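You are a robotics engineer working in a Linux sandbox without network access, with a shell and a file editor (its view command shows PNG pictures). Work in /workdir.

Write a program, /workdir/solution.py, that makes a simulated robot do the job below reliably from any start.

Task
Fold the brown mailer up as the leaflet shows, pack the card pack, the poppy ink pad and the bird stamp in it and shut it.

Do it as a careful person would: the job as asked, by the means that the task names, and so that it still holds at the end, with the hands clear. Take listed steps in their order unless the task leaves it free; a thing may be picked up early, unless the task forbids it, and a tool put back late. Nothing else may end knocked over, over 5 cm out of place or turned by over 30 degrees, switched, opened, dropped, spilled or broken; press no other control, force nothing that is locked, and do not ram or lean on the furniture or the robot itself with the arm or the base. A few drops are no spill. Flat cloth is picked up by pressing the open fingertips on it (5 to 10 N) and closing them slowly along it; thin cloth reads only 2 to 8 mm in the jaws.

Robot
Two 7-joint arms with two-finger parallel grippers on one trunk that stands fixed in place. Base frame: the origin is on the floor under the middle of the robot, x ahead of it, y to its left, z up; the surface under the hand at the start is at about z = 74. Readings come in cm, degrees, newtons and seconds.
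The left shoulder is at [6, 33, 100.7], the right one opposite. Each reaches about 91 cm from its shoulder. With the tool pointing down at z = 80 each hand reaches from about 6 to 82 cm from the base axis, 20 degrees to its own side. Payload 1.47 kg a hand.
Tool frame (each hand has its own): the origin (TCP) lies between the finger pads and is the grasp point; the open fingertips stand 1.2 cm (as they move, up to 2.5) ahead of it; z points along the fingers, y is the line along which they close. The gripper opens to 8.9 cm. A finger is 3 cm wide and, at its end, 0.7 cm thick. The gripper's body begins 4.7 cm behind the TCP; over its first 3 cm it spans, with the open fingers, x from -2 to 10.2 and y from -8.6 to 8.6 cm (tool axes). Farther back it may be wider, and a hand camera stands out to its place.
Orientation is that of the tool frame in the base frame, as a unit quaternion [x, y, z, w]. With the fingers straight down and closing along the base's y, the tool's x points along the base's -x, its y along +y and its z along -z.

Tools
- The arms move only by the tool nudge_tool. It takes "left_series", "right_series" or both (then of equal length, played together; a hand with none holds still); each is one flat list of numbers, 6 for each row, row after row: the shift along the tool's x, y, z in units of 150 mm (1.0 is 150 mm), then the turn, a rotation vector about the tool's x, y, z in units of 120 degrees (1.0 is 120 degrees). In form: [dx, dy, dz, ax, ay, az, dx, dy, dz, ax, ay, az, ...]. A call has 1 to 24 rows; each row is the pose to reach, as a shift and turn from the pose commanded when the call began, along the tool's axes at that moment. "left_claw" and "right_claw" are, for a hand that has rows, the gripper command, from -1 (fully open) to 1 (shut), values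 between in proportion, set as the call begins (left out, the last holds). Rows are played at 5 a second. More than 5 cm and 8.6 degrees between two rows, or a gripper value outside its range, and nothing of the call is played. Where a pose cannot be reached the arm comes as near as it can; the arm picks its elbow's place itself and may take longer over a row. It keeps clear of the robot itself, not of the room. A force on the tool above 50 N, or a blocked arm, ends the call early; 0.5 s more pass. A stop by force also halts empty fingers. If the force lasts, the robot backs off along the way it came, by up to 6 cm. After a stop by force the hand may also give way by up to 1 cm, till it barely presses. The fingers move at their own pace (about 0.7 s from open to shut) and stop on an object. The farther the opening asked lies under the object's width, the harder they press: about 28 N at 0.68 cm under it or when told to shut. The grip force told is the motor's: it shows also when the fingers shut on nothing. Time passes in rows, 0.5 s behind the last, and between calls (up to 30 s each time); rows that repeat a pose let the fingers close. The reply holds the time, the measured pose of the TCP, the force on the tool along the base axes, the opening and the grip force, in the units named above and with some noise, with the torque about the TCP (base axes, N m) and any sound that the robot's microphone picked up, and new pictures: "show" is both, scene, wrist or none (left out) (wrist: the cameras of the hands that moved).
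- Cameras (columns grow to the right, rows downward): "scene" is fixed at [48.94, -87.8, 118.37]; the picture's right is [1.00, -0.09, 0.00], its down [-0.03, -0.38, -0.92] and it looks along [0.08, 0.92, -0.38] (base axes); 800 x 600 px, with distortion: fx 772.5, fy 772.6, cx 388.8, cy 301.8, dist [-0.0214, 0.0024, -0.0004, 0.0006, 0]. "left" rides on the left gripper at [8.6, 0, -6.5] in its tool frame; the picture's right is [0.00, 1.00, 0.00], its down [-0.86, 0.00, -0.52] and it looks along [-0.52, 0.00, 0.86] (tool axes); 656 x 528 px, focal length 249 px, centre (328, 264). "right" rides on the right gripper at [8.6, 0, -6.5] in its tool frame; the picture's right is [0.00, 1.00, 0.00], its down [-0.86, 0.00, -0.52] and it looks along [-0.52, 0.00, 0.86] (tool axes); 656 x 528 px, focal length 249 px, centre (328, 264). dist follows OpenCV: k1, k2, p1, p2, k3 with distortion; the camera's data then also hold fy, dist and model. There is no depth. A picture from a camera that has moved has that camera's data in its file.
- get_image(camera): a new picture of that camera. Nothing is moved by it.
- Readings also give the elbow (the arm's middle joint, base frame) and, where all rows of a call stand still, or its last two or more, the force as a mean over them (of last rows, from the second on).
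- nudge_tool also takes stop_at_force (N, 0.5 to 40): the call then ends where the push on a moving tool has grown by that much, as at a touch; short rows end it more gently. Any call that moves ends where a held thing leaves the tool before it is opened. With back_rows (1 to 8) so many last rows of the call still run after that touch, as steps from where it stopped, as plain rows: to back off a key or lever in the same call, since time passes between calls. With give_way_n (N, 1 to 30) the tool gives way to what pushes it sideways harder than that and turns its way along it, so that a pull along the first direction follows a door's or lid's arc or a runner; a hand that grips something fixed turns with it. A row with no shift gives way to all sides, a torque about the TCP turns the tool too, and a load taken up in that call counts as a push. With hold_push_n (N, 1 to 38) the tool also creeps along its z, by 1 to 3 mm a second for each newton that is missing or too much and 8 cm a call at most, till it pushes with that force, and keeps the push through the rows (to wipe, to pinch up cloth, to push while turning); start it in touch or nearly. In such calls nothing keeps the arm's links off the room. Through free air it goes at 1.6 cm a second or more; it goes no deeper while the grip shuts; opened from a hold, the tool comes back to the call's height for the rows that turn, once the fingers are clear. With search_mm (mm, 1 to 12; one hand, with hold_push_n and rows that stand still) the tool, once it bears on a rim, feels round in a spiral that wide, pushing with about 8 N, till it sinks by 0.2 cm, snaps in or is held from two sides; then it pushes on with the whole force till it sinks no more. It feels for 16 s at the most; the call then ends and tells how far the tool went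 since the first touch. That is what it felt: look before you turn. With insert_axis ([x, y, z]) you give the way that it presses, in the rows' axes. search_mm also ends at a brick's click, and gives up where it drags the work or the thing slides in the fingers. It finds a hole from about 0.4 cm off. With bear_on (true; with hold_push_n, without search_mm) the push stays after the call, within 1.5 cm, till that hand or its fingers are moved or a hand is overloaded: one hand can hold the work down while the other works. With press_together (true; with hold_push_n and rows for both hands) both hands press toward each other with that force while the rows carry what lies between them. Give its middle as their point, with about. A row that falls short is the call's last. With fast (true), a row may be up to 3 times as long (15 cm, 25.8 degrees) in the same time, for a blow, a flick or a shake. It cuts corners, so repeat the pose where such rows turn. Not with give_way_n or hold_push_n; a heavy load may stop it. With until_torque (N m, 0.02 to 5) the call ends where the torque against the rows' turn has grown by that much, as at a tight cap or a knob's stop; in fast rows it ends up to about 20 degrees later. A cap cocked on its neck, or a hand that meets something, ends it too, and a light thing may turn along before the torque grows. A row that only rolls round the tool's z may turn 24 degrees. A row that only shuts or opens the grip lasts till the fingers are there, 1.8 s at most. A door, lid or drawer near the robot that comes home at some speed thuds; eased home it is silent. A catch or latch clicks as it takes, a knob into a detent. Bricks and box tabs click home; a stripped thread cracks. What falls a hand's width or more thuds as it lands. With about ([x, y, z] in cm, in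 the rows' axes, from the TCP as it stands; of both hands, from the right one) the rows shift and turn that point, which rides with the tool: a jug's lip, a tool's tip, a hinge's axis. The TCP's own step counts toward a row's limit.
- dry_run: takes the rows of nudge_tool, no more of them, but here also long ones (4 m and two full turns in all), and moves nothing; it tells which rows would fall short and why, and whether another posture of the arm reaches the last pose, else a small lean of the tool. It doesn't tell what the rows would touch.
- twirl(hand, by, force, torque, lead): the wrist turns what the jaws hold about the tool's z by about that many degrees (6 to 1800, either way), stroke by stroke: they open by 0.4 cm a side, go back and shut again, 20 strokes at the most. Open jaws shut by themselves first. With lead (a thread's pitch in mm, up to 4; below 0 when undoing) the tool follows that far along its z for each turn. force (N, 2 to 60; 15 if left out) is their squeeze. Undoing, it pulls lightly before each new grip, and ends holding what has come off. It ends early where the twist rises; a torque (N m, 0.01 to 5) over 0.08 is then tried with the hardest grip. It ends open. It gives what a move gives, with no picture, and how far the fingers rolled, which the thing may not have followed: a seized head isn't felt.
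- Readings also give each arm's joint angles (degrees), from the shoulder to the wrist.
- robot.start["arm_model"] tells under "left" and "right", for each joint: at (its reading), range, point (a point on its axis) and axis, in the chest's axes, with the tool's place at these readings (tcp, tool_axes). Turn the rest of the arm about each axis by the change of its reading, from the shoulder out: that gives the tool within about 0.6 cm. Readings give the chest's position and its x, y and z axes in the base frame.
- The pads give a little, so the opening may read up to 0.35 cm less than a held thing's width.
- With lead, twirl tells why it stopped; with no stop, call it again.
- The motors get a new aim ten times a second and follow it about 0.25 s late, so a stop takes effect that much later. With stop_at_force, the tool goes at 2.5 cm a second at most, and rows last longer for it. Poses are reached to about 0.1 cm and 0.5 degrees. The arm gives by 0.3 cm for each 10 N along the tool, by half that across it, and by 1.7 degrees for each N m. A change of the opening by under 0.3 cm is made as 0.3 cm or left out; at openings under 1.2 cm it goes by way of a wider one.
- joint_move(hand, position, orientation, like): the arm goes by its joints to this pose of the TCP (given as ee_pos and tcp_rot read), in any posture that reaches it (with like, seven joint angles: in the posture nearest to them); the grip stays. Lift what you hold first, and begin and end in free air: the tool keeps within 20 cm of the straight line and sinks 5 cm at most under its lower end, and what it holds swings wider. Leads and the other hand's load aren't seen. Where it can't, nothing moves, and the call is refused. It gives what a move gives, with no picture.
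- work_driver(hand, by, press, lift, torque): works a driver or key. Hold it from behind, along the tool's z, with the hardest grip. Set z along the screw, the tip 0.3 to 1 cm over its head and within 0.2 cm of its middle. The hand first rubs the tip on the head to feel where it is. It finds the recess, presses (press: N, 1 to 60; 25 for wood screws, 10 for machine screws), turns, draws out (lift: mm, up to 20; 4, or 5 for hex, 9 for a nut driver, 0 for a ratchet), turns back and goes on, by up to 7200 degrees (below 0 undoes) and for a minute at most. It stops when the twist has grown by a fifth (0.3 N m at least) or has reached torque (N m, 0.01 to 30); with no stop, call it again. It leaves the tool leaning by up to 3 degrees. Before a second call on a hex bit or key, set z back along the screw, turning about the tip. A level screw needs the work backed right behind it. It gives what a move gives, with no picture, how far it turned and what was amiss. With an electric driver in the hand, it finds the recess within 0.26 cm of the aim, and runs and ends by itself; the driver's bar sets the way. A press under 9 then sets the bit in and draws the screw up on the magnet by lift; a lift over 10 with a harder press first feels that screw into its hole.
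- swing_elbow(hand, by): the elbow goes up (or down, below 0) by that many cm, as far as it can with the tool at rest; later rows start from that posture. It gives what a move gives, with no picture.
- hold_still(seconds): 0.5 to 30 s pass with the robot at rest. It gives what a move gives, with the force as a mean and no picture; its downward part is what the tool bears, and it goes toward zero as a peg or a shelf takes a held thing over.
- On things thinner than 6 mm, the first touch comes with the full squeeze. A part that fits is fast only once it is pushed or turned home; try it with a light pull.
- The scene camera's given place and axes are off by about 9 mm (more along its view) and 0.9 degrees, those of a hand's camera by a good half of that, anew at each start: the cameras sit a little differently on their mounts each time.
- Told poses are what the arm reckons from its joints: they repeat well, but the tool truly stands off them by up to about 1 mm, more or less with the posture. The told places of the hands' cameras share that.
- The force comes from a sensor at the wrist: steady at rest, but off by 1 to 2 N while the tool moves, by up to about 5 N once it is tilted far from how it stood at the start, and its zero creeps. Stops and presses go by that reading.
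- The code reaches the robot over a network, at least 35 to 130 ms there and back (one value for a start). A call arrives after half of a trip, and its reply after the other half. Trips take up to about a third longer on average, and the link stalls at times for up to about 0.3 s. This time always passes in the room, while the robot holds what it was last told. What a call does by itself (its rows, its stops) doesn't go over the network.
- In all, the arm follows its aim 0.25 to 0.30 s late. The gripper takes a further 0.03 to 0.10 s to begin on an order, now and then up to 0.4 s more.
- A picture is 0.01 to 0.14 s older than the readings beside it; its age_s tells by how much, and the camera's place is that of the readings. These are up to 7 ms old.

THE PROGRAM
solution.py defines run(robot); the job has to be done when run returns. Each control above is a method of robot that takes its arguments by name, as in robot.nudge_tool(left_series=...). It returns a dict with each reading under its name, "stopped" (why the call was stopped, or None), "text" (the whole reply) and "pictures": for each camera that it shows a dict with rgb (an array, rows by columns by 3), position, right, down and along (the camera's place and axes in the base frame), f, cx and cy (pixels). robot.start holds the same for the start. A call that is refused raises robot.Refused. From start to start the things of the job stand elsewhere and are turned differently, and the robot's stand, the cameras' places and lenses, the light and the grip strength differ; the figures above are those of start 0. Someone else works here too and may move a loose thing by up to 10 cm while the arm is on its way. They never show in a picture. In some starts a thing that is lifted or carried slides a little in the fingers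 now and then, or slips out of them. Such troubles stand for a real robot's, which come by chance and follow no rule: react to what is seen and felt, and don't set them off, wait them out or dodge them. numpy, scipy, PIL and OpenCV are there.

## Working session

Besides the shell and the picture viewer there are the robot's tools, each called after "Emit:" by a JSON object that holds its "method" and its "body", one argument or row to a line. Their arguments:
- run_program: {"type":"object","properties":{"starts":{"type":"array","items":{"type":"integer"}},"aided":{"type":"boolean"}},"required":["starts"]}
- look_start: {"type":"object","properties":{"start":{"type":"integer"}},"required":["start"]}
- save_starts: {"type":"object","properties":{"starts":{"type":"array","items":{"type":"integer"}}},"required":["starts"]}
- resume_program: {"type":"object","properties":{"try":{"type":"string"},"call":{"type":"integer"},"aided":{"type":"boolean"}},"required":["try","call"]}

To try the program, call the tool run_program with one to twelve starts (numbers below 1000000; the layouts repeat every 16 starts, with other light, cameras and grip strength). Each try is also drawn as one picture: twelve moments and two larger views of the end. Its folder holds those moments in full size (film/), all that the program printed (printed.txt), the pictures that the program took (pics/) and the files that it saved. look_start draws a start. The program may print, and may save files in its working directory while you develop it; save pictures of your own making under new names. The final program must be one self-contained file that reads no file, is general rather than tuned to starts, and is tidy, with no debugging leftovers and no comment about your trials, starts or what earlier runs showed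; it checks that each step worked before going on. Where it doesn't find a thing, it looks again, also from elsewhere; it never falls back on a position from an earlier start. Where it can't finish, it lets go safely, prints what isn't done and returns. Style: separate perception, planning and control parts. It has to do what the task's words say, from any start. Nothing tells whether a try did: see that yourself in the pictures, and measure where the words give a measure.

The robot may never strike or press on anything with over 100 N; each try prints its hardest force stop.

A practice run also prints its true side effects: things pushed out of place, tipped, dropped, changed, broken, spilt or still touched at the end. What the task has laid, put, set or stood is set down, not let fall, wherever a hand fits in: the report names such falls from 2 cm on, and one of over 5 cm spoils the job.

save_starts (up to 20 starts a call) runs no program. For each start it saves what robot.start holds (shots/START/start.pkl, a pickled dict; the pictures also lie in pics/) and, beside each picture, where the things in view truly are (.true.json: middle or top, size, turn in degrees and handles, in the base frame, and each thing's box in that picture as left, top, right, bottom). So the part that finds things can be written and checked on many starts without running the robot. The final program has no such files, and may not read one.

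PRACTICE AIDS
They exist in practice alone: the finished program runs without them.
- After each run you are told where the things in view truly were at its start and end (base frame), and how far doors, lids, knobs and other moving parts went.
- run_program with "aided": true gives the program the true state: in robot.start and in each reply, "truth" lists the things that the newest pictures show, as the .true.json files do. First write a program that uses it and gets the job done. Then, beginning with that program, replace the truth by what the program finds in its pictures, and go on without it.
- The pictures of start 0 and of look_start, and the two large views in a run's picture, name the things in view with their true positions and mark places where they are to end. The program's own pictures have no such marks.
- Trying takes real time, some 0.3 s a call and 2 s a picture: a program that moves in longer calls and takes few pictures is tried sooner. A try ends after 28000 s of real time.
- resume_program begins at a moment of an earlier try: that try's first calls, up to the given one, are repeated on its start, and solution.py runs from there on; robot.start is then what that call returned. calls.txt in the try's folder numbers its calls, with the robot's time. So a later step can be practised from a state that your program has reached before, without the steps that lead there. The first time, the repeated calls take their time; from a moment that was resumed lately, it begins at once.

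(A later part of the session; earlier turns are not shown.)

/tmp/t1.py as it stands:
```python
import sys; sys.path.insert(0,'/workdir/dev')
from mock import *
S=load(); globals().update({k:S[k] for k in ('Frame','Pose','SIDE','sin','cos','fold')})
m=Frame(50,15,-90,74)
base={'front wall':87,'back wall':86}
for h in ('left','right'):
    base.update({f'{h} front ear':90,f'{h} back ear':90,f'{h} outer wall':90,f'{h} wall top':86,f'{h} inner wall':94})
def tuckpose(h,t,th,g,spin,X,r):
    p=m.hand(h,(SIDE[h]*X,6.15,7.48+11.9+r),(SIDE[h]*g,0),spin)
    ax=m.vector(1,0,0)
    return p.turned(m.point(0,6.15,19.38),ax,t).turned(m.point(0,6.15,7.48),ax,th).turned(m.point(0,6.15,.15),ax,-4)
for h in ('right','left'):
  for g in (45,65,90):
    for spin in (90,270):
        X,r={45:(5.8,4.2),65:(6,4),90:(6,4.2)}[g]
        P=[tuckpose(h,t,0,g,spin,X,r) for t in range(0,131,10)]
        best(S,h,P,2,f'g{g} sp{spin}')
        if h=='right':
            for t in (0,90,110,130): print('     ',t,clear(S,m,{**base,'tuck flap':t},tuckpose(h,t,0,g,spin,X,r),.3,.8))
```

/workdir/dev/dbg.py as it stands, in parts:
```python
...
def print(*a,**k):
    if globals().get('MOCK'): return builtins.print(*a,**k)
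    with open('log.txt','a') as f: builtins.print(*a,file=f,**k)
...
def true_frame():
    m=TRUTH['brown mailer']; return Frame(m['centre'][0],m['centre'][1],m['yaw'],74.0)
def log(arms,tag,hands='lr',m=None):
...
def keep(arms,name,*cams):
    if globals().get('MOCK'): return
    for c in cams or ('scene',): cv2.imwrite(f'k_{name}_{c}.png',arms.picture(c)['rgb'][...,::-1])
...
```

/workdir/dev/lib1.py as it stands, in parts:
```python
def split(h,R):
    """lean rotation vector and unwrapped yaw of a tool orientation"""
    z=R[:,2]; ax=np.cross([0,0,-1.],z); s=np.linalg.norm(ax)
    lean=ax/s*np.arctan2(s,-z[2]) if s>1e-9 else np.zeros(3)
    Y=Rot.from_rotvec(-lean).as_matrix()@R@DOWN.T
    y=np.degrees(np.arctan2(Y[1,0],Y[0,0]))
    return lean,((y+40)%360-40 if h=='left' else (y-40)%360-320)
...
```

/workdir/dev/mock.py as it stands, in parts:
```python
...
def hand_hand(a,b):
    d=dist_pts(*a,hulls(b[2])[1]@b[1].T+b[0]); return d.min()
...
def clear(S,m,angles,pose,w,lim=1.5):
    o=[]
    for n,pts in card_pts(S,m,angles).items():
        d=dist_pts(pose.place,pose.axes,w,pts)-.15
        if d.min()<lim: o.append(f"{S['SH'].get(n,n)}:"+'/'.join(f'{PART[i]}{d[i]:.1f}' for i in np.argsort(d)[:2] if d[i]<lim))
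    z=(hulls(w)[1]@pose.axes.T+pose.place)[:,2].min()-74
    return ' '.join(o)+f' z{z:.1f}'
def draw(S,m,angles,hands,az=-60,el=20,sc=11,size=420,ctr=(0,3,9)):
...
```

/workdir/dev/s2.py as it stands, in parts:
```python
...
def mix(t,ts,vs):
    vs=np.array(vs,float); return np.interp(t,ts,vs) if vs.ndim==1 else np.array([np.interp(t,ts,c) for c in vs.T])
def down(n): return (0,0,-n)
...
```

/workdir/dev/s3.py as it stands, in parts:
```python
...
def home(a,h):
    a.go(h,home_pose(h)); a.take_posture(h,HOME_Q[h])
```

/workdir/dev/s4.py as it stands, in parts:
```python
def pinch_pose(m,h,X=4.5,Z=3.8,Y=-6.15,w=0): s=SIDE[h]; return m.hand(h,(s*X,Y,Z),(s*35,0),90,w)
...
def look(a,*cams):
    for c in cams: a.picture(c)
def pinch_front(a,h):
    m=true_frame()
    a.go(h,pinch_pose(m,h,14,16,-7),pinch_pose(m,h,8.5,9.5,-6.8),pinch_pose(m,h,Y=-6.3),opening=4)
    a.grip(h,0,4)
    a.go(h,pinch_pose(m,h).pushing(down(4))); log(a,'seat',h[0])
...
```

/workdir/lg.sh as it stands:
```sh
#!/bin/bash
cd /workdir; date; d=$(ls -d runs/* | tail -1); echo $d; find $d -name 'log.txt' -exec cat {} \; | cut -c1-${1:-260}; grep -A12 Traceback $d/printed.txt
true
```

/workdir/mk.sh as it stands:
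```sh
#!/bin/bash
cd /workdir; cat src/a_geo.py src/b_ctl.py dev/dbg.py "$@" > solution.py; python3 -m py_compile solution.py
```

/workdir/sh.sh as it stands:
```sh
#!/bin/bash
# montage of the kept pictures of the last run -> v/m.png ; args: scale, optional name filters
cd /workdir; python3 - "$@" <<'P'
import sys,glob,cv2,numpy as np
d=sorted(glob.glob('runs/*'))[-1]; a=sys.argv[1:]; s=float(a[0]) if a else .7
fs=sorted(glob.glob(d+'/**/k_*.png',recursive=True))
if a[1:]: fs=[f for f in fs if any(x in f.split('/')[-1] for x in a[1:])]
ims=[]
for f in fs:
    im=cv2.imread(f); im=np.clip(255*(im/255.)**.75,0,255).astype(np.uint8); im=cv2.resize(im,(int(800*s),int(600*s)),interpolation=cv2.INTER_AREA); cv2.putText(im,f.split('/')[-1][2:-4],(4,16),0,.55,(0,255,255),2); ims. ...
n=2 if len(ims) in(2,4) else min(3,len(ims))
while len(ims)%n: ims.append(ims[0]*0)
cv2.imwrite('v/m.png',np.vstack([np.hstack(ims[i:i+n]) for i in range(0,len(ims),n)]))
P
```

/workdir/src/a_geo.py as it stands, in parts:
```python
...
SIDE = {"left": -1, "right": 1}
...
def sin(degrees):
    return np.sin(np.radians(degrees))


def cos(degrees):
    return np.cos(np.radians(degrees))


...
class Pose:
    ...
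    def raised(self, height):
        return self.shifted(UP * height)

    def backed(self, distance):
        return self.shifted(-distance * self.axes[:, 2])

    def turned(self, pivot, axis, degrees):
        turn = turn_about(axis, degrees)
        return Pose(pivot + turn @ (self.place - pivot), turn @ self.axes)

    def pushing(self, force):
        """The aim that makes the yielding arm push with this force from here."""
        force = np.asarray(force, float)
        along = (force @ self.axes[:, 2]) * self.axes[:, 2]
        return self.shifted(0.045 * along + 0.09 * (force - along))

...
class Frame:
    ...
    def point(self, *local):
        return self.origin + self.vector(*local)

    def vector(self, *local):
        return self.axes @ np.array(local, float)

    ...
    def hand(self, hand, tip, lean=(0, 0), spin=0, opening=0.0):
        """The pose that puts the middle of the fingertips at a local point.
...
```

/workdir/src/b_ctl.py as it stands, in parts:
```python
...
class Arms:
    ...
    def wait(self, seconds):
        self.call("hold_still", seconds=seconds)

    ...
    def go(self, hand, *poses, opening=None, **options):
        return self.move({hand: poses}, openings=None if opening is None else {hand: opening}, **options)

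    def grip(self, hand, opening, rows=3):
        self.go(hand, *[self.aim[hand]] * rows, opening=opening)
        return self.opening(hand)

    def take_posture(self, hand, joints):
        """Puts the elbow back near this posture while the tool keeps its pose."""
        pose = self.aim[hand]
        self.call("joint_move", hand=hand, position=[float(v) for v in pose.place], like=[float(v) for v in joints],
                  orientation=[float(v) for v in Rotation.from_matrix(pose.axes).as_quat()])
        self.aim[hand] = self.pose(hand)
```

```bash
cd /workdir && cat > dev/s6.py <<'E'

def tuck_pose(m,t,th=0,w=0,X=6,r=4,B=86):
    p=m.hand('right',(X,6.15,19.38+r),(65,0),270); ax=m.vector(1,0,0)
    return p.turned(m.point(0,6.15,19.38),ax,t).turned(m.point(0,6.15,7.48),ax,th).turned(m.point(0,6.15,.15),ax,B-90)
def tuck(a,top=130):
    m=true_frame(); p=tuck_pose(m,0)
    a.go('right',m.hand('right',(22,-2,24),(30,0),130),m.hand('right',(22,4,30),(60,0),250),p.backed(7),opening=6); a.take_posture('right',[18,25,6,101,77,58,67]); keep(a,'a','right','scene')
    a.go('right',p); a.grip('right',0,4); log(a,'tpinch')
    for t0,t1 in ((0,45),(45,90),(90,top)):
        a.go('right',*[tuck_pose(m,t) for t in np.linspace(t0,t1,7)[1:]]); look(a,'scene'); log(a,f't{t1}')
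    a.wait(8); a.go('right',*[tuck_pose(m,t) for t in np.linspace(top,75,8)[1:]]); look(a,'scene'); log(a,'t75')
    a.grip('right',3); a.go('right',a.aim['right'].backed(7),m.hand('right',(24,2,22),(55,0),100)); keep(a,'b'); log(a,'free')
def tip_on(m,h,C,n,lean,spin,F=0):
    R=m.hand(h,(0,0,0),lean,spin).axes; nb=m.vector(*n)
    return m.hand(h,np.array(C)+np.array(n)*(1.5*abs(nb@R[:,0])+.7*abs(nb@R[:,1])),lean,spin).pushing(-nb*F)
def wing_pose(m,h,f,r=4.8,v=5.4,out=0,Y=7.0,F=3):
    s=SIDE[h]; d=np.array([s*cos(f),-sin(f),0]); n=np.array([s*sin(f),cos(f),0])
    lean=mix(f,[0,60,110,160],[(66,12),(68,5),(68,-8),(62,-28)])
    return tip_on(m,h,np.array([s*8.62,Y,7.48+v])+r*d+(.15+out)*n,n,(s*lean[0],lean[1]),90+mix(f,[0,60,110,160],[-10,-4,6,22]),F)
def wing(a,h,top=165):
    m=true_frame(); s=SIDE[h]; p=wing_pose(m,h,0,out=2)
    a.go(h,m.hand(h,(s*24,6,17),(s*58,5),90),p.backed(5),p,opening=0); log(a,'behind')
    for f0,f1 in ((0,45),(45,90),(90,135),(135,top)):
        a.go(h,*[wing_pose(m,h,f) for f in np.linspace(f0,f1,5)[1:]]); look(a,'scene',h); log(a,f'f{f1}')
    keep(a,'c'+h[0],'scene',h); a.wait(8); look(a,'scene'); log(a,'held')
    a.go(h,*[wing_pose(m,h,f,F=0) for f in np.linspace(top,80,8)[1:]]); a.go(h,m.hand(h,(s*22,0,16),(s*55,0),90)); look(a,'scene',h); log(a,'free')
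def unpinch(a,h):
    m=true_frame()
    a.grip(h,4); a.go(h,pinch_pose(m,h,8.5,9.5,-6.5),pinch_pose(m,h,20,16,-6)); log(a,'unpinch',h[0])
E
cat > dev/r.py <<'E'
@guarded
def run(a):
    look(a,'scene','right'); m=true_frame()
    a.go('left',m.hand('left',(-20,-6,18),(-30,0),90)); pinch_front(a,'left')
    tuck(a); a.take_posture('right',[0,30,10,110,20,50,-90]); wing(a,'right')
    unpinch(a,'left'); pinch_front(a,'right'); wing(a,'left'); keep(a,'e','scene','left')
E
./mk.sh dev/s2.py dev/s3.py dev/s4.py dev/s5.py dev/s6.py dev/r.py
cat > /tmp/t2.py <<'E'
exec(open('/tmp/t1.py').read().split('def tuckpose')[0])
for f in (0,30,60,90,120,150,165):
    p=S['wing_pose'](m,'right',f,F=0); print(f,clear(S,m,{**base,'tuck flap':70,'right lid wing':f},p,0,1.2), round(hand_hand((p.place,p.axes,0),(lambda q:(q.place,q.axes,.3))(S['pinch_pose'](m,'left'))),1))
E
python3 /tmp/t2.py; sed -i 's/^    look(a,.scene.,.right.); m=true_frame()/    MOCKED(a); look(a,"scene","right"); m=true_frame()/' dev/r.py; cat >> dev/dbg.py <<'E'
def MOCKED(a):
    if globals().get('MOCK'): home(a,'left'); home(a,'right')
E
./mk.sh dev/s2.py dev/s3.py dev/s4.py dev/s5.py dev/s6.py dev/r.py; python3 dev/mock.py 50 15 -90
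```

```text
0 rw:fing-0.2/fing0.5 z11.5 11.0
30 rw:fing-0.0/fing0.4 z11.5 10.7
60 rw:fing0.1/fing0.2 z11.5 9.6
90 rw:fing0.1/fing0.1 z11.5 6.8
120 rw:fing0.1/fing0.2 z11.5 5.4
150 rw:fing0.2/fing0.5 z11.5 7.1
165 lid:fing1.1 rw:fing0.1/fing0.5 z11.5 6.1
seat       t14 |l lim34(J4) sv9.3 dq8 [97 -53 -103 146 -35 30 -68] |r lim40(J7) sv8.4 dq7 [2 -14 25 123 21 64 -71] hh16 aa33
tpinch     t24 |r lim58(J4) sv10.3 dq7 [18 25 6 101 77 58 67] hh9 aa33
t45        t26 |r lim61(J4) sv8.8 dq13 [20 14 10 120 110 42 1] hh8 aa30
t90        t28 |r lim37(J5) sv8.9 dq13 [22 19 7 130 138 62 -68] hh7 aa28
t130       t30 |r lim35(J5) sv12.1 dq8 [22 36 2 124 136 90 -111] hh7 aa28
t75        t41 |r lim36(J5) sv10.2 dq11 [21 15 9 128 133 52 -48] hh7 aa28
free       t46 |r lim41(J4) sv10.2 dq6 [9 5 -3 123 64 66 -110] hh7 aa28
behind     t50 |r lim47(J7) sv9.9 dq10 [0 41 16 94 66 67 -128] hh14 aa39
f45        t51 |r lim40(J7) sv10.5 dq9 [-1 31 18 111 76 60 -135] hh13 aa36
f90        t52 |r lim34(J7) sv10.0 dq4 [2 26 22 119 90 50 -141] hh10 aa32
f135       t54 |r lim25(J7) sv8.1 dq7 [7 25 26 120 112 37 -150] hh7 aa28
f165       t55 |r lim16(J7) sv7.3 dq5 [11 26 26 117 129 31 -159] hh7 aa25
held       t63 hh99 aa99
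free       t66 |r lim18(J7) sv7.5 dq8 [-6 9 16 129 68 57 -127] hh7 aa26
unpinch    t69 |l lim35(J4) sv10.9 dq8 [70 -59 -81 133 -25 66 -80] hh22 aa43
seat       t73 |r lim47(J4) sv5.4 dq13 [15 28 31 123 54 15 -100] hh16 aa38
behind     t75 |l lim33(J2) sv7.8 dq15 [113 -83 -100 88 -14 78 -96] hh11 aa39
f45        t77 |l lim34(J2) sv9.6 dq10 [99 -82 -100 109 -15 67 -94] hh10 aa36
f90        t78 |l lim34(J2) sv10.8 dq5 [91 -81 -100 125 -16 51 -90] hh7 aa32
f135       t80 |l lim35(J2) sv11.6 dq7 [89 -78 -101 138 -18 27 -83] hh6 aa28
f165       t81 |l lim38(J4) sv11.0 dq5 [93 -76 -103 143 -18 11 -79] hh6 aa25
held       t89 hh99 aa99
free       t92 |l lim34(J2) sv11.1 dq8 [83 -71 -93 115 -18 71 -90] hh6 aa26
```

Emit:
{"method": "resume_program", "body": {
  "try": "038_start15",
  "call": 195,
  "aided": true
}}

```text
start 15: the program ran to its end; ended at 402 s after 75 calls; force stops 0; side effects: order box front is still touched; picture: runs/039_start15/film.png
truly, at the start (base frame, cm): brown mailer middle [53.7, 23.5, 74.1], turned -89.0 degrees; card pack middle [70.5, -16.4, 75.2], turned -80.0 degrees; brown mailer inside top [54.1, 23.5, 74.3], turned -89.0 degrees; poppy ink pad middle [61.6, -17.6, 75.2], turned -87.0 degrees; bird stamp middle [53.2, -18.7, 75.3], turned -77.0 degrees; brown mailer front wall middle [44.0, 23.3, 74.1], turned to 0.0 degrees (shut 90.0, open 0.0); brown mailer left front ear middle [43.9, 35.6, 74.1], turned to -0.0 degrees (shut 90.0, open 0.0); brown mailer left outer wall middle [53.5, 37.0, 74.1], turned to 0.0 degrees (shut 90.0, open 0.0); brown mailer right front ear middle [44.2, 11.1, 74.1], turned to -0.0 degrees (shut 90.0, open 0.0); brown mailer left wall top middle [53.5, 40.9, 74.1],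 turned to 0.0 degrees (shut 90.0, open 0.0); brown mailer right outer wall middle [53.9, 10.0, 74.1], turned to 0.0 degrees (shut 90.0, open 0.0); brown mailer back wall middle [63.5, 23.6, 74.1], turned to -0.0 degrees (shut 90.0, open 0.0); order tray middle [62.1, -17.5, 74.6], turned -83.0 degrees; brown mailer left inner wall middle [53.4, 44.9, 74.1], turned to 0.0 degrees (shut 90.0, open 0.0); brown mailer left back ear middle [63.2, 35.9, 74.1], turned to 0.0 degrees (shut 90.0, open 0.0); brown mailer right inner wall middle [54.0, 2.1, 74.1], turned to 0.0 degrees (shut 90.0, open 0.0)
truly, at the end (base frame, cm): brown mailer middle [49.9, 15.4, 74.2], turned -90.0 degrees; card pack middle [50.2, 15.3, 75.1], turned 0.0 degrees; brown mailer inside top [50.3, 15.4, 74.3], turned -90.0 degrees; poppy ink pad middle [50.4, 15.2, 76.7], turned 1.0 degrees; bird stamp middle [50.4, 15.2, 78.4], turned 1.0 degrees; brown mailer right front ear middle [46.5, 5.9, 77.7], turned to 89.6 degrees (shut 90.0, open 0.0); brown mailer front wall middle [43.7, 15.4, 77.8], turned to 89.9 degrees (shut 90.0, open 0.0); brown mailer right inner wall middle [49.9, 6.3, 77.9], turned to 93.6 degrees (shut 90.0, open 0.0); brown mailer right wall top middle [49.9, 5.9, 81.5], turned to 85.9 degrees (shut 90.0, open 0.0); brown mailer right outer wall middle [49.9, 5.6, 77.8], turned to 89.6 degrees (shut 90.0, open 0.0); brown mailer right lid wing middle [53.7, 7.0, 87.6], turned to 96.5 degrees (shut 90.0, open 0.0); brown mailer back wall middle [56.1, 15.4, 77.8], turned to 89.0 degrees (shut 90.0, open 0.0); brown mailer left front ear middle [46.4, 24.9, 77.7], turned to 89.6 degrees (shut 90.0, open 0.0); brown mailer lid middle [56.4, 15.4, 87.4], turned to -1.2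 degrees (shut 90.0, open 0.0); brown mailer left inner wall middle [49.8, 24.6, 77.9], turned to 92.4 degrees (shut 90.0, open 0.0); brown mailer left lid wing middle [53.6, 23.8, 87.6], turned to 96.7 degrees (shut 90.0, open 0.0)
truly, parts that move: brown mailer front wall turns from 90 (shut) to 0 (open) degrees: 0 at the start, 0 to 90.1 on the way, 89.9 at the end; brown mailer left front ear turns from 90 (shut) to 0 (open) degrees: -0 at the start, -0 to 90 on the way, 89.6 at the end; brown mailer left outer wall turns from 90 (shut) to 0 (open) degrees: 0 at the start, 0 to 90.3 on the way, 89.6 at the end; brown mailer right front ear turns from 90 (shut) to 0 (open) degrees: -0 at the start, -0 to 90.1 on the way, 89.6 at the end; brown mailer left wall top turns from 90 (shut) to 0 (open) degrees: 0 at the start, 0 to 87 on the way, 87 at the end; brown mailer right outer wall turns from 90 (shut) to 0 (open) degrees: 0 at the start, 0 to 90.4 on the way, 89.6 at the end; brown mailer back wall turns from 90 (shut) to 0 (open) degrees: -0 at the start, -0 to 89.5 on the way, 89 at the end; brown mailer left inner wall turns from 90 (shut) to 0 (open) degrees: 0 at the start, 0 to 99.5 on the way, 92.4 at the end
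```

```bash
cd /workdir && ./lg.sh; ./sh.sh 0.6
```

```text
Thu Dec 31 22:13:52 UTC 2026
runs/039_start15
seat #6 t314 |l[-4.5 -6.1 3.7] F[1.1 -1.8 4.9] w0.27 | rw=5 rt=86 ro=90 rfe=90 ri=94 rbe=90 lt=87 F=90 lfe=90 lo=90 li=92 lbe=90 B=86 c=(49.9,15.1,74.1,-90.0,0)
tpinch #13 t328 |l[-4.5 -6.0 3.7] F[0.8 -1.7 4.9] w0.27 |r[6.0 7.8 23.4] F[-0.4 0.2 -0.5] w0.27 | 
t45 #15 t330 |l[-4.5 -6.0 3.7] F[1.9 0.3 4.2] w0.27 |r[6.0 4.7 22.4] F[-0.8 -1.5 1.1] w0.31 | tk=44 c=(50.0,15.1,74.1,-90.0,0)
t90 #17 t332 |l[-4.5 -6.1 3.7] F[1.9 0.7 3.8] w0.31 |r[6.0 3.4 19.7] F[-0.6 -1.3 1.9] w0.31 | tk=89 c=(50.1,15.1,74.1,-90.0,0)
t130 #19 t334 |l[-4.5 -6.1 3.7] F[1.5 0.7 4.1] w0.27 |r[6.0 4.1 17.0] F[-0.4 -0.8 3.1] w0.27 | lid=2 tk=129
t75 #22 t345 |l[-4.5 -6.1 3.7] F[1.5 0.7 3.9] w0.27 |r[6.0 3.5 20.6] F[-1.7 -0.2 0.5] w0.31 | tk=74
free #25 t351 |l[-4.6 -6.1 3.7] F[0.5 -0.6 4.6] w0.31 |r[24.0 1.9 21.9] F[-0.5 0.2 -0.8] w3.0 | c=(50.0,15.1,74.1,-90.0,0)
behind #27 t354 |l[-4.6 -6.1 3.7] F[0.2 -0.6 4.5] w0.27 |r[13.4 9.6 12.8] F[-0.1 0.1 -0.6] | 
f45 #30 t356 |l[-4.6 -6.1 3.7] F[-0.7 -1.6 5.2] w0.31 |r[12.8 4.2 12.9] F[1.9 2.2 -1.2] | rw=30 c=(50.0,15.1,74.2,-90.0,0)
f90 #33 t357 |l[-4.5 -6.1 3.7] F[-0.5 -0.8 5.5] w0.27 |r[9.4 2.1 13.0] F[1.8 0.5 0.3] | rw=91 c=(50.0,15.2,74.1,-90.0,0)
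f135 #36 t358 |l[-4.5 -6.1 3.7] F[0.1 0.4 5.1] w0.31 |r[5.9 2.9 13.0] F[1.1 -0.5 -0.4] | rw=137 lid=-1 c=(50.1,15.2,74.1,-90.0,0)
f165 #39 t360 |l[-4.5 -6.1 3.7] F[0.3 0.2 4.7] w0.31 |r[4.3 4.8 12.9] F[0.8 -0.9 -0.6] | rw=163 lid=-4
held #43 t369 |l[-4.5 -6.1 3.7] F[0.2 0.2 4.9] w0.31 |r[4.3 4.8 12.9] F[0.5 -0.8 -0.2] | 
free #47 t373 |l[-4.5 -6.1 3.7] F[-0.3 -0.3 5.2] w0.31 |r[22.0 -0.1 16.1] F[-0.0 -0.3 -0.5] | rw=97 lid=-1 B=89
unpinch #49 t376 |l[-19.7 -5.9 16.0] F[0.1 -0.3 0.0] w4.02 | c=(50.0,15.4,74.1,-90.0,0)
seat #52 t381 |r[4.5 -6.1 3.8] F[0.4 -0.9 3.2] w0.27 | c=(49.8,15.5,74.2,-90.0,0)
behind #53 t383 |l[-13.5 9.6 12.8] F[-0.0 -0.1 -0.3] |r[4.4 -6.1 3.8] F[-0.7 -0.5 4.7] w0.27 | c=(49.9,15.4,74.2,-90.0,0)
f45 #56 t385 |l[-12.7 4.4 12.9] F[-1.4 1.6 -1.3] |r[4.3 -6.1 3.8] F[1.3 -1.5 4.5] w0.31 | lw=31 lid=6 c=(49.8,15.4,74.2,-89.0,0)
f90 #59 t386 |l[-9.4 2.1 13.0] F[-1.5 0.4 -0.2] |r[4.5 -6.1 3.8] F[-0.3 -0.1 4.4] w0.27 | lw=91 lid=4 c=(49.9,15.4,74.2,-90.0,0)
f135 #62 t388 |l[-6.1 2.6 12.9] F[-1.3 -0.6 0.1] |r[4.5 -6.1 3.8] F[0.3 0.0 5.0] w0.31 | lw=136 lid=-1 c=(50.1,15.3,74.2,-91.0,0)
f165 #65 t390 |l[-4.5 4.6 12.9] F[-0.7 -1.2 -0.3] |r[4.5 -6.1 3.8] F[0.6 0.2 4.1] w0.31 | lw=162 lid=-4
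held #69 t398 |l[-4.4 4.7 12.9] F[0.1 -1.2 0.4] |r[4.4 -6.2 3.8] F[0.1 0.3 3.8] w0.31 | c=(50.1,15.3,74.2,-90.0,0)
free #73 t402 |l[-22.1 -0.1 16.0] F[0.2 0.2 0.1] |r[4.4 -6.1 3.8] F[-0.9 0.4 2.0] w0.31 | lw=97 lid=-1 c=(49.9,15.4,74.2,-90.0,0)
```

View /workdir/v/m.png

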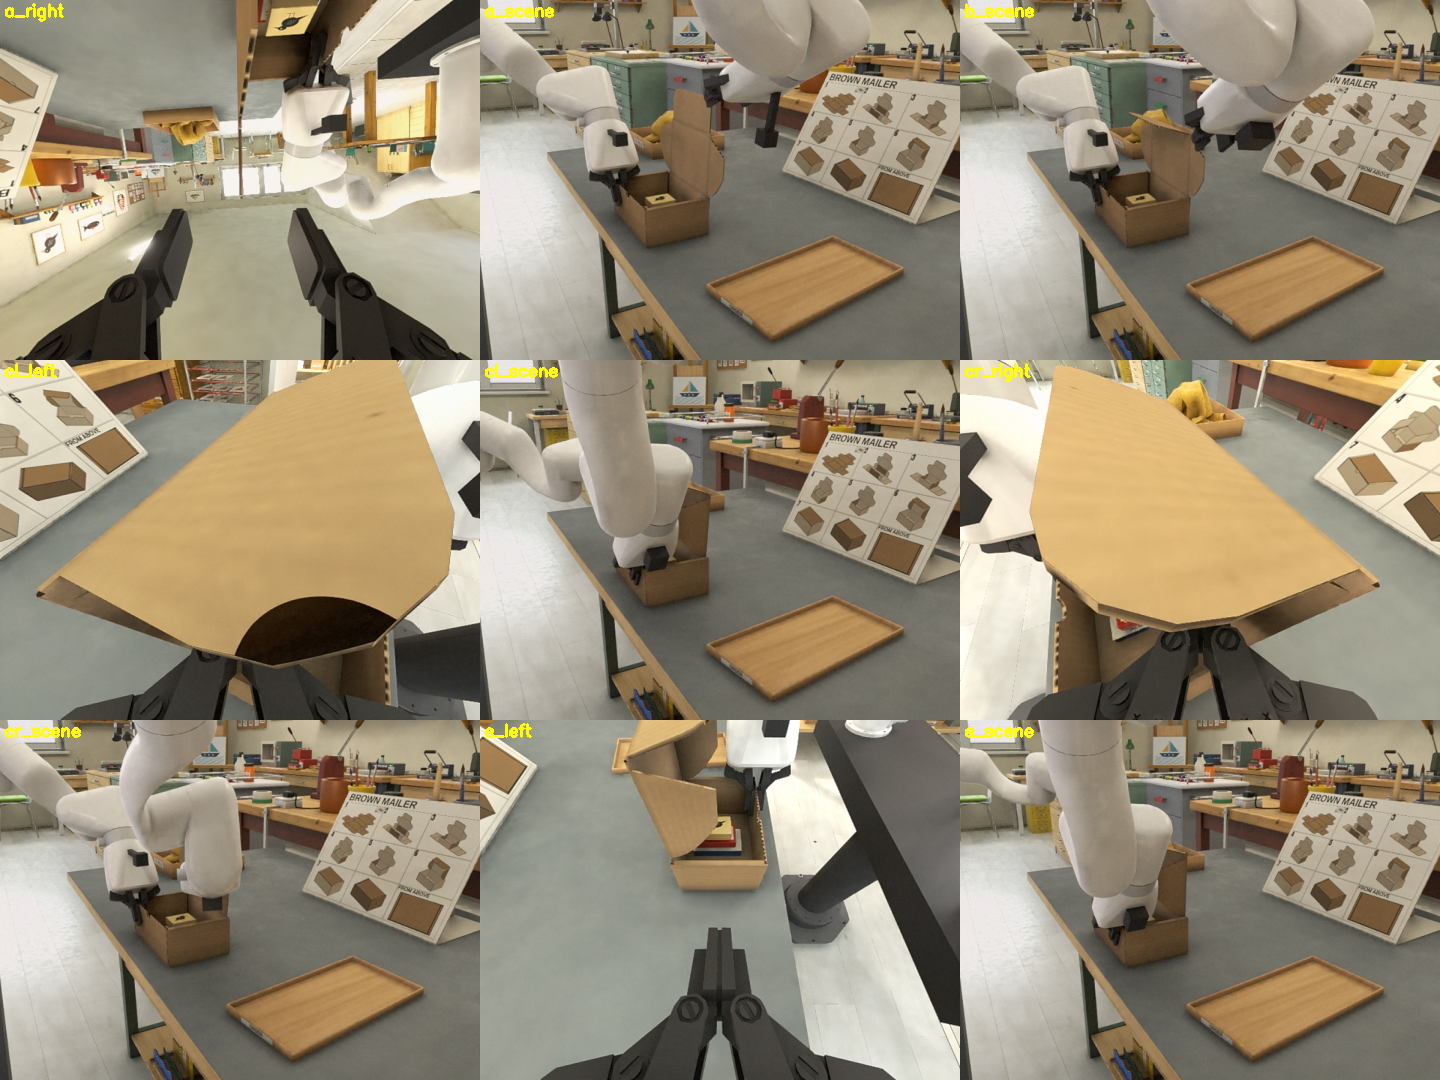

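```bash
cd /workdir && cat > dev/s7.py <<'E'

def hold_top(m,h,Y=-2,Z=0): s=SIDE[h]; return m.hand(h,(s*10.05,Y,7.63+Z),(s*28,0),0)
HY,HZ=6.2,7.48
def on_lid(th,r,gap=.15): return np.array([HY-r*sin(th)+gap*cos(th),HZ+r*cos(th)+gap*sin(th)])
def by_rear(m,B,lam,w): return m.hand('right',(0,*(B-w/2*np.array([cos(lam),-sin(lam)]))),(0,lam),270,w)
def by_front(m,A,th,w):
    A=np.array(A,float); o=on_lid(th,0); d=np.array([-sin(th),cos(th)]); k=(A-o)@d
    B=o+d*(k-np.sqrt(w*w-((A-o)@(A-o)-k*k))); v=B-A
    return by_rear(m,B,-np.degrees(np.arctan2(v[1],v[0])),w)
def on_tuck(th,t,r): return on_lid(th,11.9,0)+r*np.array([-sin(th+t),cos(th+t)])+.15*np.array([cos(th+t),sin(th+t)])
def shut(a):
    m=true_frame()
    a.go('left',m.hand('left',(-17,-2,14),(-28,0),30),hold_top(m,'left',Z=3),hold_top(m,'left',Z=.7),opening=0); a.go('left',hold_top(m,'left').pushing(down(15)),step=.6); log(a,'hold')
    unpinch(a,'right')
    p=by_rear(m,on_lid(0,9.4,.9),15,8.9)
    a.go('right',m.hand('right',(16,-2,27),(10,0),200),p.backed(7),p,opening=8.9); keep(a,'a','scene','right'); log(a,'astride')
    a.go('right',*[by_rear(m,on_lid(x,9.4),15,8.9) for x in np.linspace(0,35,8)]); look(a,'scene'); log(a,'th35')
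    a.go('right',*[by_rear(m,on_lid(37,9.2),15,7)]*2,opening=7); look(a,'scene'); log(a,'w7')
    for A,th in ((on_tuck(40,74,4.4),40),(on_tuck(45,92,5),45),(on_tuck(50,105,5.75),50),((-5.25,8.7),53),((-5.15,8.4),59),((-5.6,8.4),66),((-6.2,8.5),76),((-6.5,8.6),86)):
        a.go('right',by_front(m,A,th,7),step=.5); look(a,'scene','right'); log(a,f'th{th}')
        if th in (53,66): keep(a,f'b{th}','scene')
    a.go('right',by_front(m,(-6.5,8.6),90,7).pushing(down(15)),step=.5); look(a,'scene','right'); log(a,'press')
    a.go('right',by_front(m,(-6.5,8.6),90,7).raised(2),step=.5); a.go('right',a.aim['right'].raised(8)); a.wait(3); keep(a,'c','scene','right'); log(a,'free')
E
cat > dev/r.py <<'E'
@guarded
def run(a):
    MOCKED(a); look(a,'scene','right'); shut(a)
E
./mk.sh dev/s[2-7].py dev/r.py; python3 dev/mock.py 50 15 -90
cat > /tmp/t2.py <<'E'
exec(open('/tmp/t1.py').read().split('def tuckpose')[0])
base.update({'front wall':90,'back wall':89.5,'right lid wing':96,'left lid wing':96})
L=S['hold_top'](m,'left'); ims=[]
K=[(S['by_rear'](m,S['on_lid'](x,9.4),15,8.9),8.9,x,74) for x in (0,18,35)]+[(S['by_front'](m,A,th,7),7,th,t) for A,th,t in ((S['on_tuck'](45,92,5),45,92),((-5.25,8.7),53,110),((-5.6,8.4),66,104),((-6.5,8.6),86,93),((-6.5,8.6),90,90))]
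for p,w,th,t in K:
    an={**base,'lid':th,'tuck flap':t}; print(th,clear(S,m,an,p,w,.8),'|',clear(S,m,an,L,0,1),round(hand_hand((p.place,p.axes,w),(L.place,L.axes,0)),1)); ims.append(draw(S,m,an,[(p,w)],az=0,el=0,size=330,ctr=(0,0,14)))
cv2.imwrite('v/a.png',np.vstack([np.hstack(ims[:4]),np.hstack(ims[4:])]))
E
python3 /tmp/t2.py
```

```text
hold       t13 |l lim33(J7) sv9.3 dq6 [93 -77 -91 133 -60 61 -142] |r lim40(J7) sv8.4 dq7 [2 -14 25 123 21 64 -71] hh21 aa33
unpinch    t17 |r lim45(J4) sv6.3 dq9 [-3 -5 26 136 52 45 -103] hh13 aa29
astride    t23 |r lim-32(J4) sv-13.3 dq79 [38 59 13 33 -1 99 136] hh8 aa15
th35       t26 |r lim-8(J4) sv-1.7 dq40 [47 83 12 -11 -1 118 139] hh7 aa13
w7         t27 |r lim-4(J4) sv5.0 dq4 [46 81 12 -7 -1 116 138] hh7 aa13
th40       t28 |r lim-11(J4) sv5.3 dq2 [47 86 11 -14 -2 116 138] hh6 aa12
th45       t29 |r lim-33(J4) sv7.1 dq7 [52 99 5 -36 -7 115 138] hh6 aa11
th50       t31 |r lim-46(J4) sv10.0 dq4 [54 110 -1 -49 -12 110 139] hh6 aa11
th53       t32 |r lim-52(J4) sv11.8 dq3 [55 116 -5 -55 -16 106 141] hh6 aa11
th59       t33 |r lim-50(J4) sv11.6 dq2 [54 113 -2 -51 -13 107 140] hh5 aa11
th66       t34 |r lim-44(J4) sv11.1 dq4 [54 110 1 -47 -11 109 139] hh5 aa11
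th76       t34 |r lim-38(J4) sv10.2 dq6 [53 106 4 -41 -8 112 138] hh5 aa10
th86       t35 |r lim-34(J4) sv9.0 dq5 [51 101 8 -32 -4 114 138] hh5 aa10
press      t36 |r lim-27(J4) sv8.4 dq2 [50 100 9 -28 -3 114 137] hh5 aa10
free       t42 |r lim-25(J4) sv6.8 dq6 [49 84 9 -18 -3 119 139] hh5 aa10
0 lid:fing-0.1 tk:fing0.5 z16.7 | lfe:fing0.6/fing0.6 lw:body0.7 lo:fing0.1/fing0.1 lt:fing0.1/fing0.1 li:fing0.4/fing0.5 z7.3 6.5
18 lid:fing-0.1 tk:fing0.7 z16.3 | lfe:fing0.6/fing0.6 lw:body0.5 lo:fing0.1/fing0.1 lt:fing0.1/fing0.1 li:fing0.4/fing0.5 z7.3 6.5
35 lid:fing-0.0 z15.1 | lid:body0.2 tk:body0.5 lfe:fing0.6/fing0.6 lw:body0.3/fing20.8 lo:fing0.1/fing0.1 lt:fing0.1/fing0.1 li:fing0.4/fing0.5 z7.3 5.8
45 lid:fing0.0 tk:fing0.0 z12.3 | lid:body0.3/fing20.7 tk:body0.5 lfe:fing0.6/fing0.6 lw:body0.5/fing20.7 lo:fing0.1/fing0.1 lt:fing0.1/fing0.1 li:fing0.4/fing0.5 z7.3 5.1
53 F:fing0.7 lid:fing-0.0 tk:fing0.0 z8.4 | lid:fing20.7/knuck0.9 lfe:fing0.6/fing0.6 lw:fing20.7/fing0.8 lo:fing0.1/fing0.1 lt:fing0.1/fing0.1 li:fing0.4/fing0.5 z7.3 4.4
66 F:fing0.8 lid:fing-0.1 tk:fing0.1 z8.3 | lfe:fing0.6/fing0.6 lw:fing0.7 lo:fing0.1/fing0.1 lt:fing0.1/fing0.1 li:fing0.4/fing0.5 z7.3 4.4
86 lid:fing-0.1/fing0.7 tk:fing0.7 z8.0 | lid:fing0.6 lfe:fing0.6/fing0.6 lw:fing0.6/fing1.0 lo:fing0.1/fing0.1 lt:fing0.1/fing0.1 li:fing0.4/fing0.5 z7.3 4.4
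90 lid:fing-0.1/fing0.8 tk:fing0.8 z7.5 | lid:fing0.6 lfe:fing0.6/fing0.6 lw:fing0.6 lo:fing0.1/fing0.1 lt:fing0.1/fing0.1 li:fing0.4/fing0.5 z7.3 4.4
```

View /workdir/v/a.png

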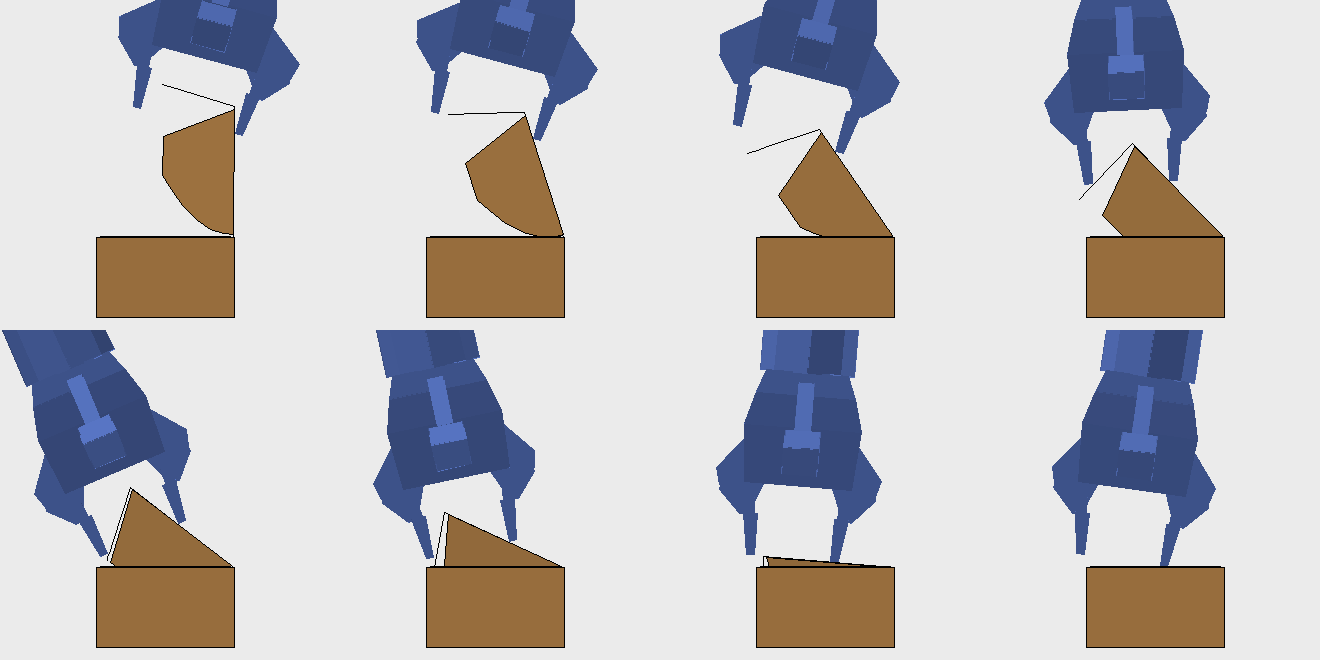

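```bash
cd /workdir && python3 - <<'E'
s=open('dev/s7.py').read()
s=s.replace("(s*28,0),0)\nHY","(s*32,0),180)\nHY").replace("m.hand('right',(0,*(B","m.hand('left',(0,*(B")
i=s.index('def shut')
b=s[i:].replace("'left'","'L'").replace("'right'","'left'").replace("'L'","'right'")
b=b.replace("""    a.go('right',m.hand('right',(-17,-2,14),(-28,0),30),""","""    unpinch(a,'right')
    a.go('right',m.hand('right',(17,-2,14),(32,0),180),""").replace("    unpinch(a,'left')\n","").replace("m.hand('left',(16,-2,27),(10,0),200)","m.hand('left',(-18,-2,27),(-10,0),200)")
open('dev/s7.py','w').write(s[:i]+b)
E
./mk.sh dev/s[2-7].py dev/r.py; python3 dev/mock.py 50 15 -90;python3 dev/mock.py 54 15 -90 | head -5
```

```text
unpinch    t12 |l lim35(J7) sv9.3 dq5 [61 -51 -63 121 -29 86 -79] |r lim40(J7) sv6.3 dq9 [-3 -5 26 136 52 45 -103] hh23 aa33
hold       t17 |r lim45(J4) sv6.9 dq8 [7 22 30 123 40 24 -2] hh31 aa47
astride    t24 |l lim59(J4) sv7.3 dq8 [55 26 -44 95 21 82 96] hh8 aa16
th35       t26 |l lim69(J4) sv8.4 dq2 [64 14 -46 112 15 74 101] hh7 aa14
w7         t27 |l lim71(J4) sv8.6 dq2 [63 16 -46 110 16 75 100] hh7 aa14
th40       t28 |l lim68(J4) sv8.6 dq2 [64 15 -46 113 15 68 101] hh7 aa13
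th45       t30 |l lim51(J4) sv7.4 dq6 [72 3 -48 130 2 46 112] hh6 aa12
th50       t31 |l lim39(J4) sv5.8 dq6 [72 -3 -47 142 -19 28 130] hh5 aa12
th53       t32 |l lim27(J7) sv4.9 dq11 [68 -4 -45 147 -39 18 148] hh5 aa12
th59       t33 |l lim35(J4) sv4.9 dq10 [71 -0 -47 144 -19 22 131] hh5 aa12
th66       t34 |l lim40(J4) sv5.7 dq11 [72 2 -47 141 -8 28 122] hh5 aa12
th76       t35 |l lim46(J4) sv7.1 dq13 [70 6 -46 135 5 37 111] hh5 aa11
th86       t36 |l lim50(J4) sv8.0 dq6 [66 13 -44 127 14 49 102] hh5 aa11
press      t37 |l lim56(J4) sv9.0 dq2 [64 17 -43 123 18 53 99] hh5 aa11
free       t42 |l lim58(J4) sv8.2 dq6 [67 5 -46 116 7 68 108] hh5 aa11
unpinch    t12 |l lim35(J7) sv9.3 dq5 [61 -51 -63 121 -29 86 -79] |r lim40(J7) sv6.9 dq9 [-6 2 28 129 47 45 -101] hh23 aa33
hold       t17 |r lim53(J4) sv7.8 dq8 [9 27 25 115 36 28 -0] hh31 aa48
astride    t24 |l lim60(J4) sv5.3 dq9 [57 41 -58 82 34 91 87] hh8 aa16
th35       t26 |l lim78(J2) sv7.7 dq3 [72 31 -64 101 30 82 89] hh7 aa14
w7         t27 |l lim82(J4) sv8.2 dq2 [70 33 -63 99 31 83 88] hh7 aa14
```

Emit:
{"method": "resume_program", "body": {
  "try": "039_start15",
  "call": 270,
  "aided": true
}}

```text
start 15: the program ran to its end; ended at 441 s after 49 calls; force stops 0; side effects: order box right side is still touched; order box right roll is still touched; picture: runs/040_start15/film.png
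truly, at the start (base frame, cm): brown mailer middle [53.7, 23.5, 74.1], turned -89.0 degrees; card pack middle [70.5, -16.4, 75.2], turned -80.0 degrees; brown mailer inside top [54.1, 23.5, 74.3], turned -89.0 degrees; poppy ink pad middle [61.6, -17.6, 75.2], turned -87.0 degrees; bird stamp middle [53.2, -18.7, 75.3], turned -77.0 degrees; brown mailer front wall middle [44.0, 23.3, 74.1], turned to 0.0 degrees (shut 90.0, open 0.0); brown mailer left front ear middle [43.9, 35.6, 74.1], turned to -0.0 degrees (shut 90.0, open 0.0); brown mailer left outer wall middle [53.5, 37.0, 74.1], turned to 0.0 degrees (shut 90.0, open 0.0); brown mailer right front ear middle [44.2, 11.1, 74.1], turned to -0.0 degrees (shut 90.0, open 0.0); brown mailer left wall top middle [53.5, 40.9, 74.1], turned to 0.0 degrees (shut 90.0, open 0.0); brown mailer right outer wall middle [53.9, 10.0, 74.1], turned to 0.0 degrees (shut 90.0, open 0.0); brown mailer back wall middle [63.5, 23.6, 74.1], turned to -0.0 degrees (shut 90.0, open 0.0); order tray middle [62.1, -17.5, 74.6], turned -83.0 degrees; brown mailer left inner wall middle [53.4, 44.9, 74.1], turned to 0.0 degrees (shut 90.0, open 0.0); brown mailer left back ear middle [63.2, 35.9, 74.1], turned to 0.0 degrees (shut 90.0, open 0.0); brown mailer right inner wall middle [54.0, 2.1, 74.1], turned to 0.0 degrees (shut 90.0, open 0.0)
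truly, at the end (base frame, cm): brown mailer middle [49.8, 15.3, 74.1], turned -89.0 degrees; brown mailer right wall top middle [49.9, 5.7, 81.5], turned to 85.9 degrees (shut 90.0, open 0.0); brown mailer right lid wing middle [49.9, 6.9, 78.7], turned to 96.5 degrees (shut 90.0, open 0.0); brown mailer right outer wall middle [49.9, 5.4, 77.8], turned to 89.7 degrees (shut 90.0, open 0.0); brown mailer right inner wall middle [49.9, 6.1, 77.9], turned to 93.6 degrees (shut 90.0, open 0.0); brown mailer lid middle [49.8, 15.3, 81.4], turned to 89.4 degrees (shut 90.0, open 0.0); brown mailer tuck flap middle [43.9, 15.2, 78.0], turned to 90.3 degrees (shut 90.0, open 0.0); brown mailer front wall middle [43.6, 15.2, 77.8], turned to 89.3 degrees (shut 90.0, open 0.0); brown mailer back wall middle [55.8, 15.3, 77.8], turned to 91.0 degrees (shut 90.0, open 0.0); brown mailer left wall top middle [49.6, 24.8, 81.5], turned to 87.0 degrees (shut 90.0, open 0.0); brown mailer left lid wing middle [49.7, 23.6, 78.7], turned to 96.6 degrees (shut 90.0, open 0.0); brown mailer left inner wall middle [49.6, 24.4, 77.9], turned to 92.4 degrees (shut 90.0, open 0.0); brown mailer left outer wall middle [49.6, 25.1, 77.8], turned to 89.6 degrees (shut 90.0, open 0.0); order tray middle [61.9, -17.6, 74.6], turned -83.0 degrees
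truly, parts that move: brown mailer front wall turns from 90 (shut) to 0 (open) degrees: 0 at the start, 0 to 90.1 on the way, 89.3 at the end; brown mailer left front ear turns from 90 (shut) to 0 (open) degrees: -0 at the start, -0 to 89.6 on the way, 89.5 at the end; brown mailer left outer wall turns from 90 (shut) to 0 (open) degrees: 0 at the start, 0 to 89.6 on the way, 89.6 at the end; brown mailer right front ear turns from 90 (shut) to 0 (open) degrees: -0 at the start, -0 to 89.6 on the way, 89.6 at the end; brown mailer left wall top turns from 90 (shut) to 0 (open) degrees: 0 at the start, 0 to 87 on the way, 87 at the end; brown mailer right outer wall turns from 90 (shut) to 0 (open) degrees: 0 at the start, 0 to 90 on the way, 89.7 at the end; brown mailer back wall turns from 90 (shut) to 0 (open) degrees: -0 at the start, -0 to 91.1 on the way, 91 at the end; brown mailer left inner wall turns from 90 (shut) to 0 (open) degrees: 0 at the start, 0 to 92.4 on the way, 92.4 at the end
```

```bash
cd /workdir && ./lg.sh; ./sh.sh 0.6
```

```text
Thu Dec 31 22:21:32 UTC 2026
runs/040_start15
unpinch #4 t407 |r[19.8 -6.3 15.8] F[-0.3 -0.2 -0.4] w4.02 | rfe=90 F=90 ri=94 rt=86 ro=90 rw=96 B=89 li=92 lw=97 lt=87 lfe=90 lo=90 tk=75 c=(49.8,15.2,74.1,-89.0,0)
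hold #6 t412 |l[-22.3 0.4 16.0] F[-0.1 0.0 0.1] |r[10.0 -2.1 7.3] F[0.9 -3.5 13.1] | 
astride #10 t418 |l[-0.1 2.9 18.0] F[0.1 -0.2 0.3] w8.85 |r[10.0 -2.1 7.3] F[1.1 -3.4 12.9] | 
th35 #12 t421 |l[-0.2 -3.2 16.4] F[0.4 1.9 1.4] w8.89 |r[10.0 -2.1 7.3] F[0.9 -3.3 12.9] | B=91 lid=32
w7 #14 t422 |l[-0.2 -2.5 15.9] F[0.5 0.7 1.6] w7.06 |r[10.0 -2.1 7.3] F[1.1 -3.3 12.7] | lid=34
th40 #17 t423 |l[-0.2 -2.0 14.4] F[0.2 0.8 2.6] w7.06 |r[10.0 -2.1 7.3] F[0.8 -3.4 12.7] | lid=36 tk=77
th45 #20 t425 |l[-0.3 -2.1 12.5] F[-0.5 -0.4 2.8] w7.06 |r[10.0 -2.1 7.3] F[0.8 -3.0 12.4] | lid=42 tk=95
th50 #23 t426 |l[-0.2 -2.0 11.0] F[-0.1 0.4 2.0] w7.1 |r[10.0 -2.1 7.3] F[1.3 -3.5 13.1] | lid=46 tk=108
th53 #26 t427 |l[-0.2 -1.9 10.2] F[0.3 -0.1 2.0] w7.06 |r[10.0 -2.1 7.3] F[1.2 -3.5 12.9] | lid=49 tk=113
th59 #30 t429 |l[-0.2 -1.7 9.7] F[0.5 -0.2 3.5] w7.18 |r[10.0 -2.1 7.3] F[2.0 -4.0 13.8] | lid=53
th66 #33 t430 |l[-0.2 -2.0 9.4] F[-0.3 0.8 3.5] w7.14 |r[10.0 -2.1 7.3] F[1.8 -3.9 13.7] | lid=58 tk=108
th76 #38 t432 |l[-0.3 -2.5 8.8] F[-1.6 0.9 3.3] w7.06 |r[10.0 -2.1 7.4] F[0.9 0.3 0.7] | lid=72 tk=103 <stopped in row 1 (left hand): the held thing left the tool; the commanded pose is now the measured one>
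th86 #41 t433 |l[-0.1 -2.8 8.5] F[0.4 0.6 4.1] w7.06 |r[10.1 -2.1 7.4] F[0.2 -0.4 1.4] | lid=82 tk=96 c=(49.8,15.3,74.1,-89.0,0)
press #44 t434 |l[-0.1 -2.6 7.8] F[-0.1 2.3 6.6] w7.14 |r[10.1 -2.1 7.4] F[-0.2 -0.5 1.5] | lid=91 tk=88
free #49 t441 |l[-0.1 -2.9 18.1] F[0.1 -0.0 -0.2] w6.98 |r[10.1 -2.1 7.4] F[0.6 -0.4 1.2] | lid=89 tk=90
```

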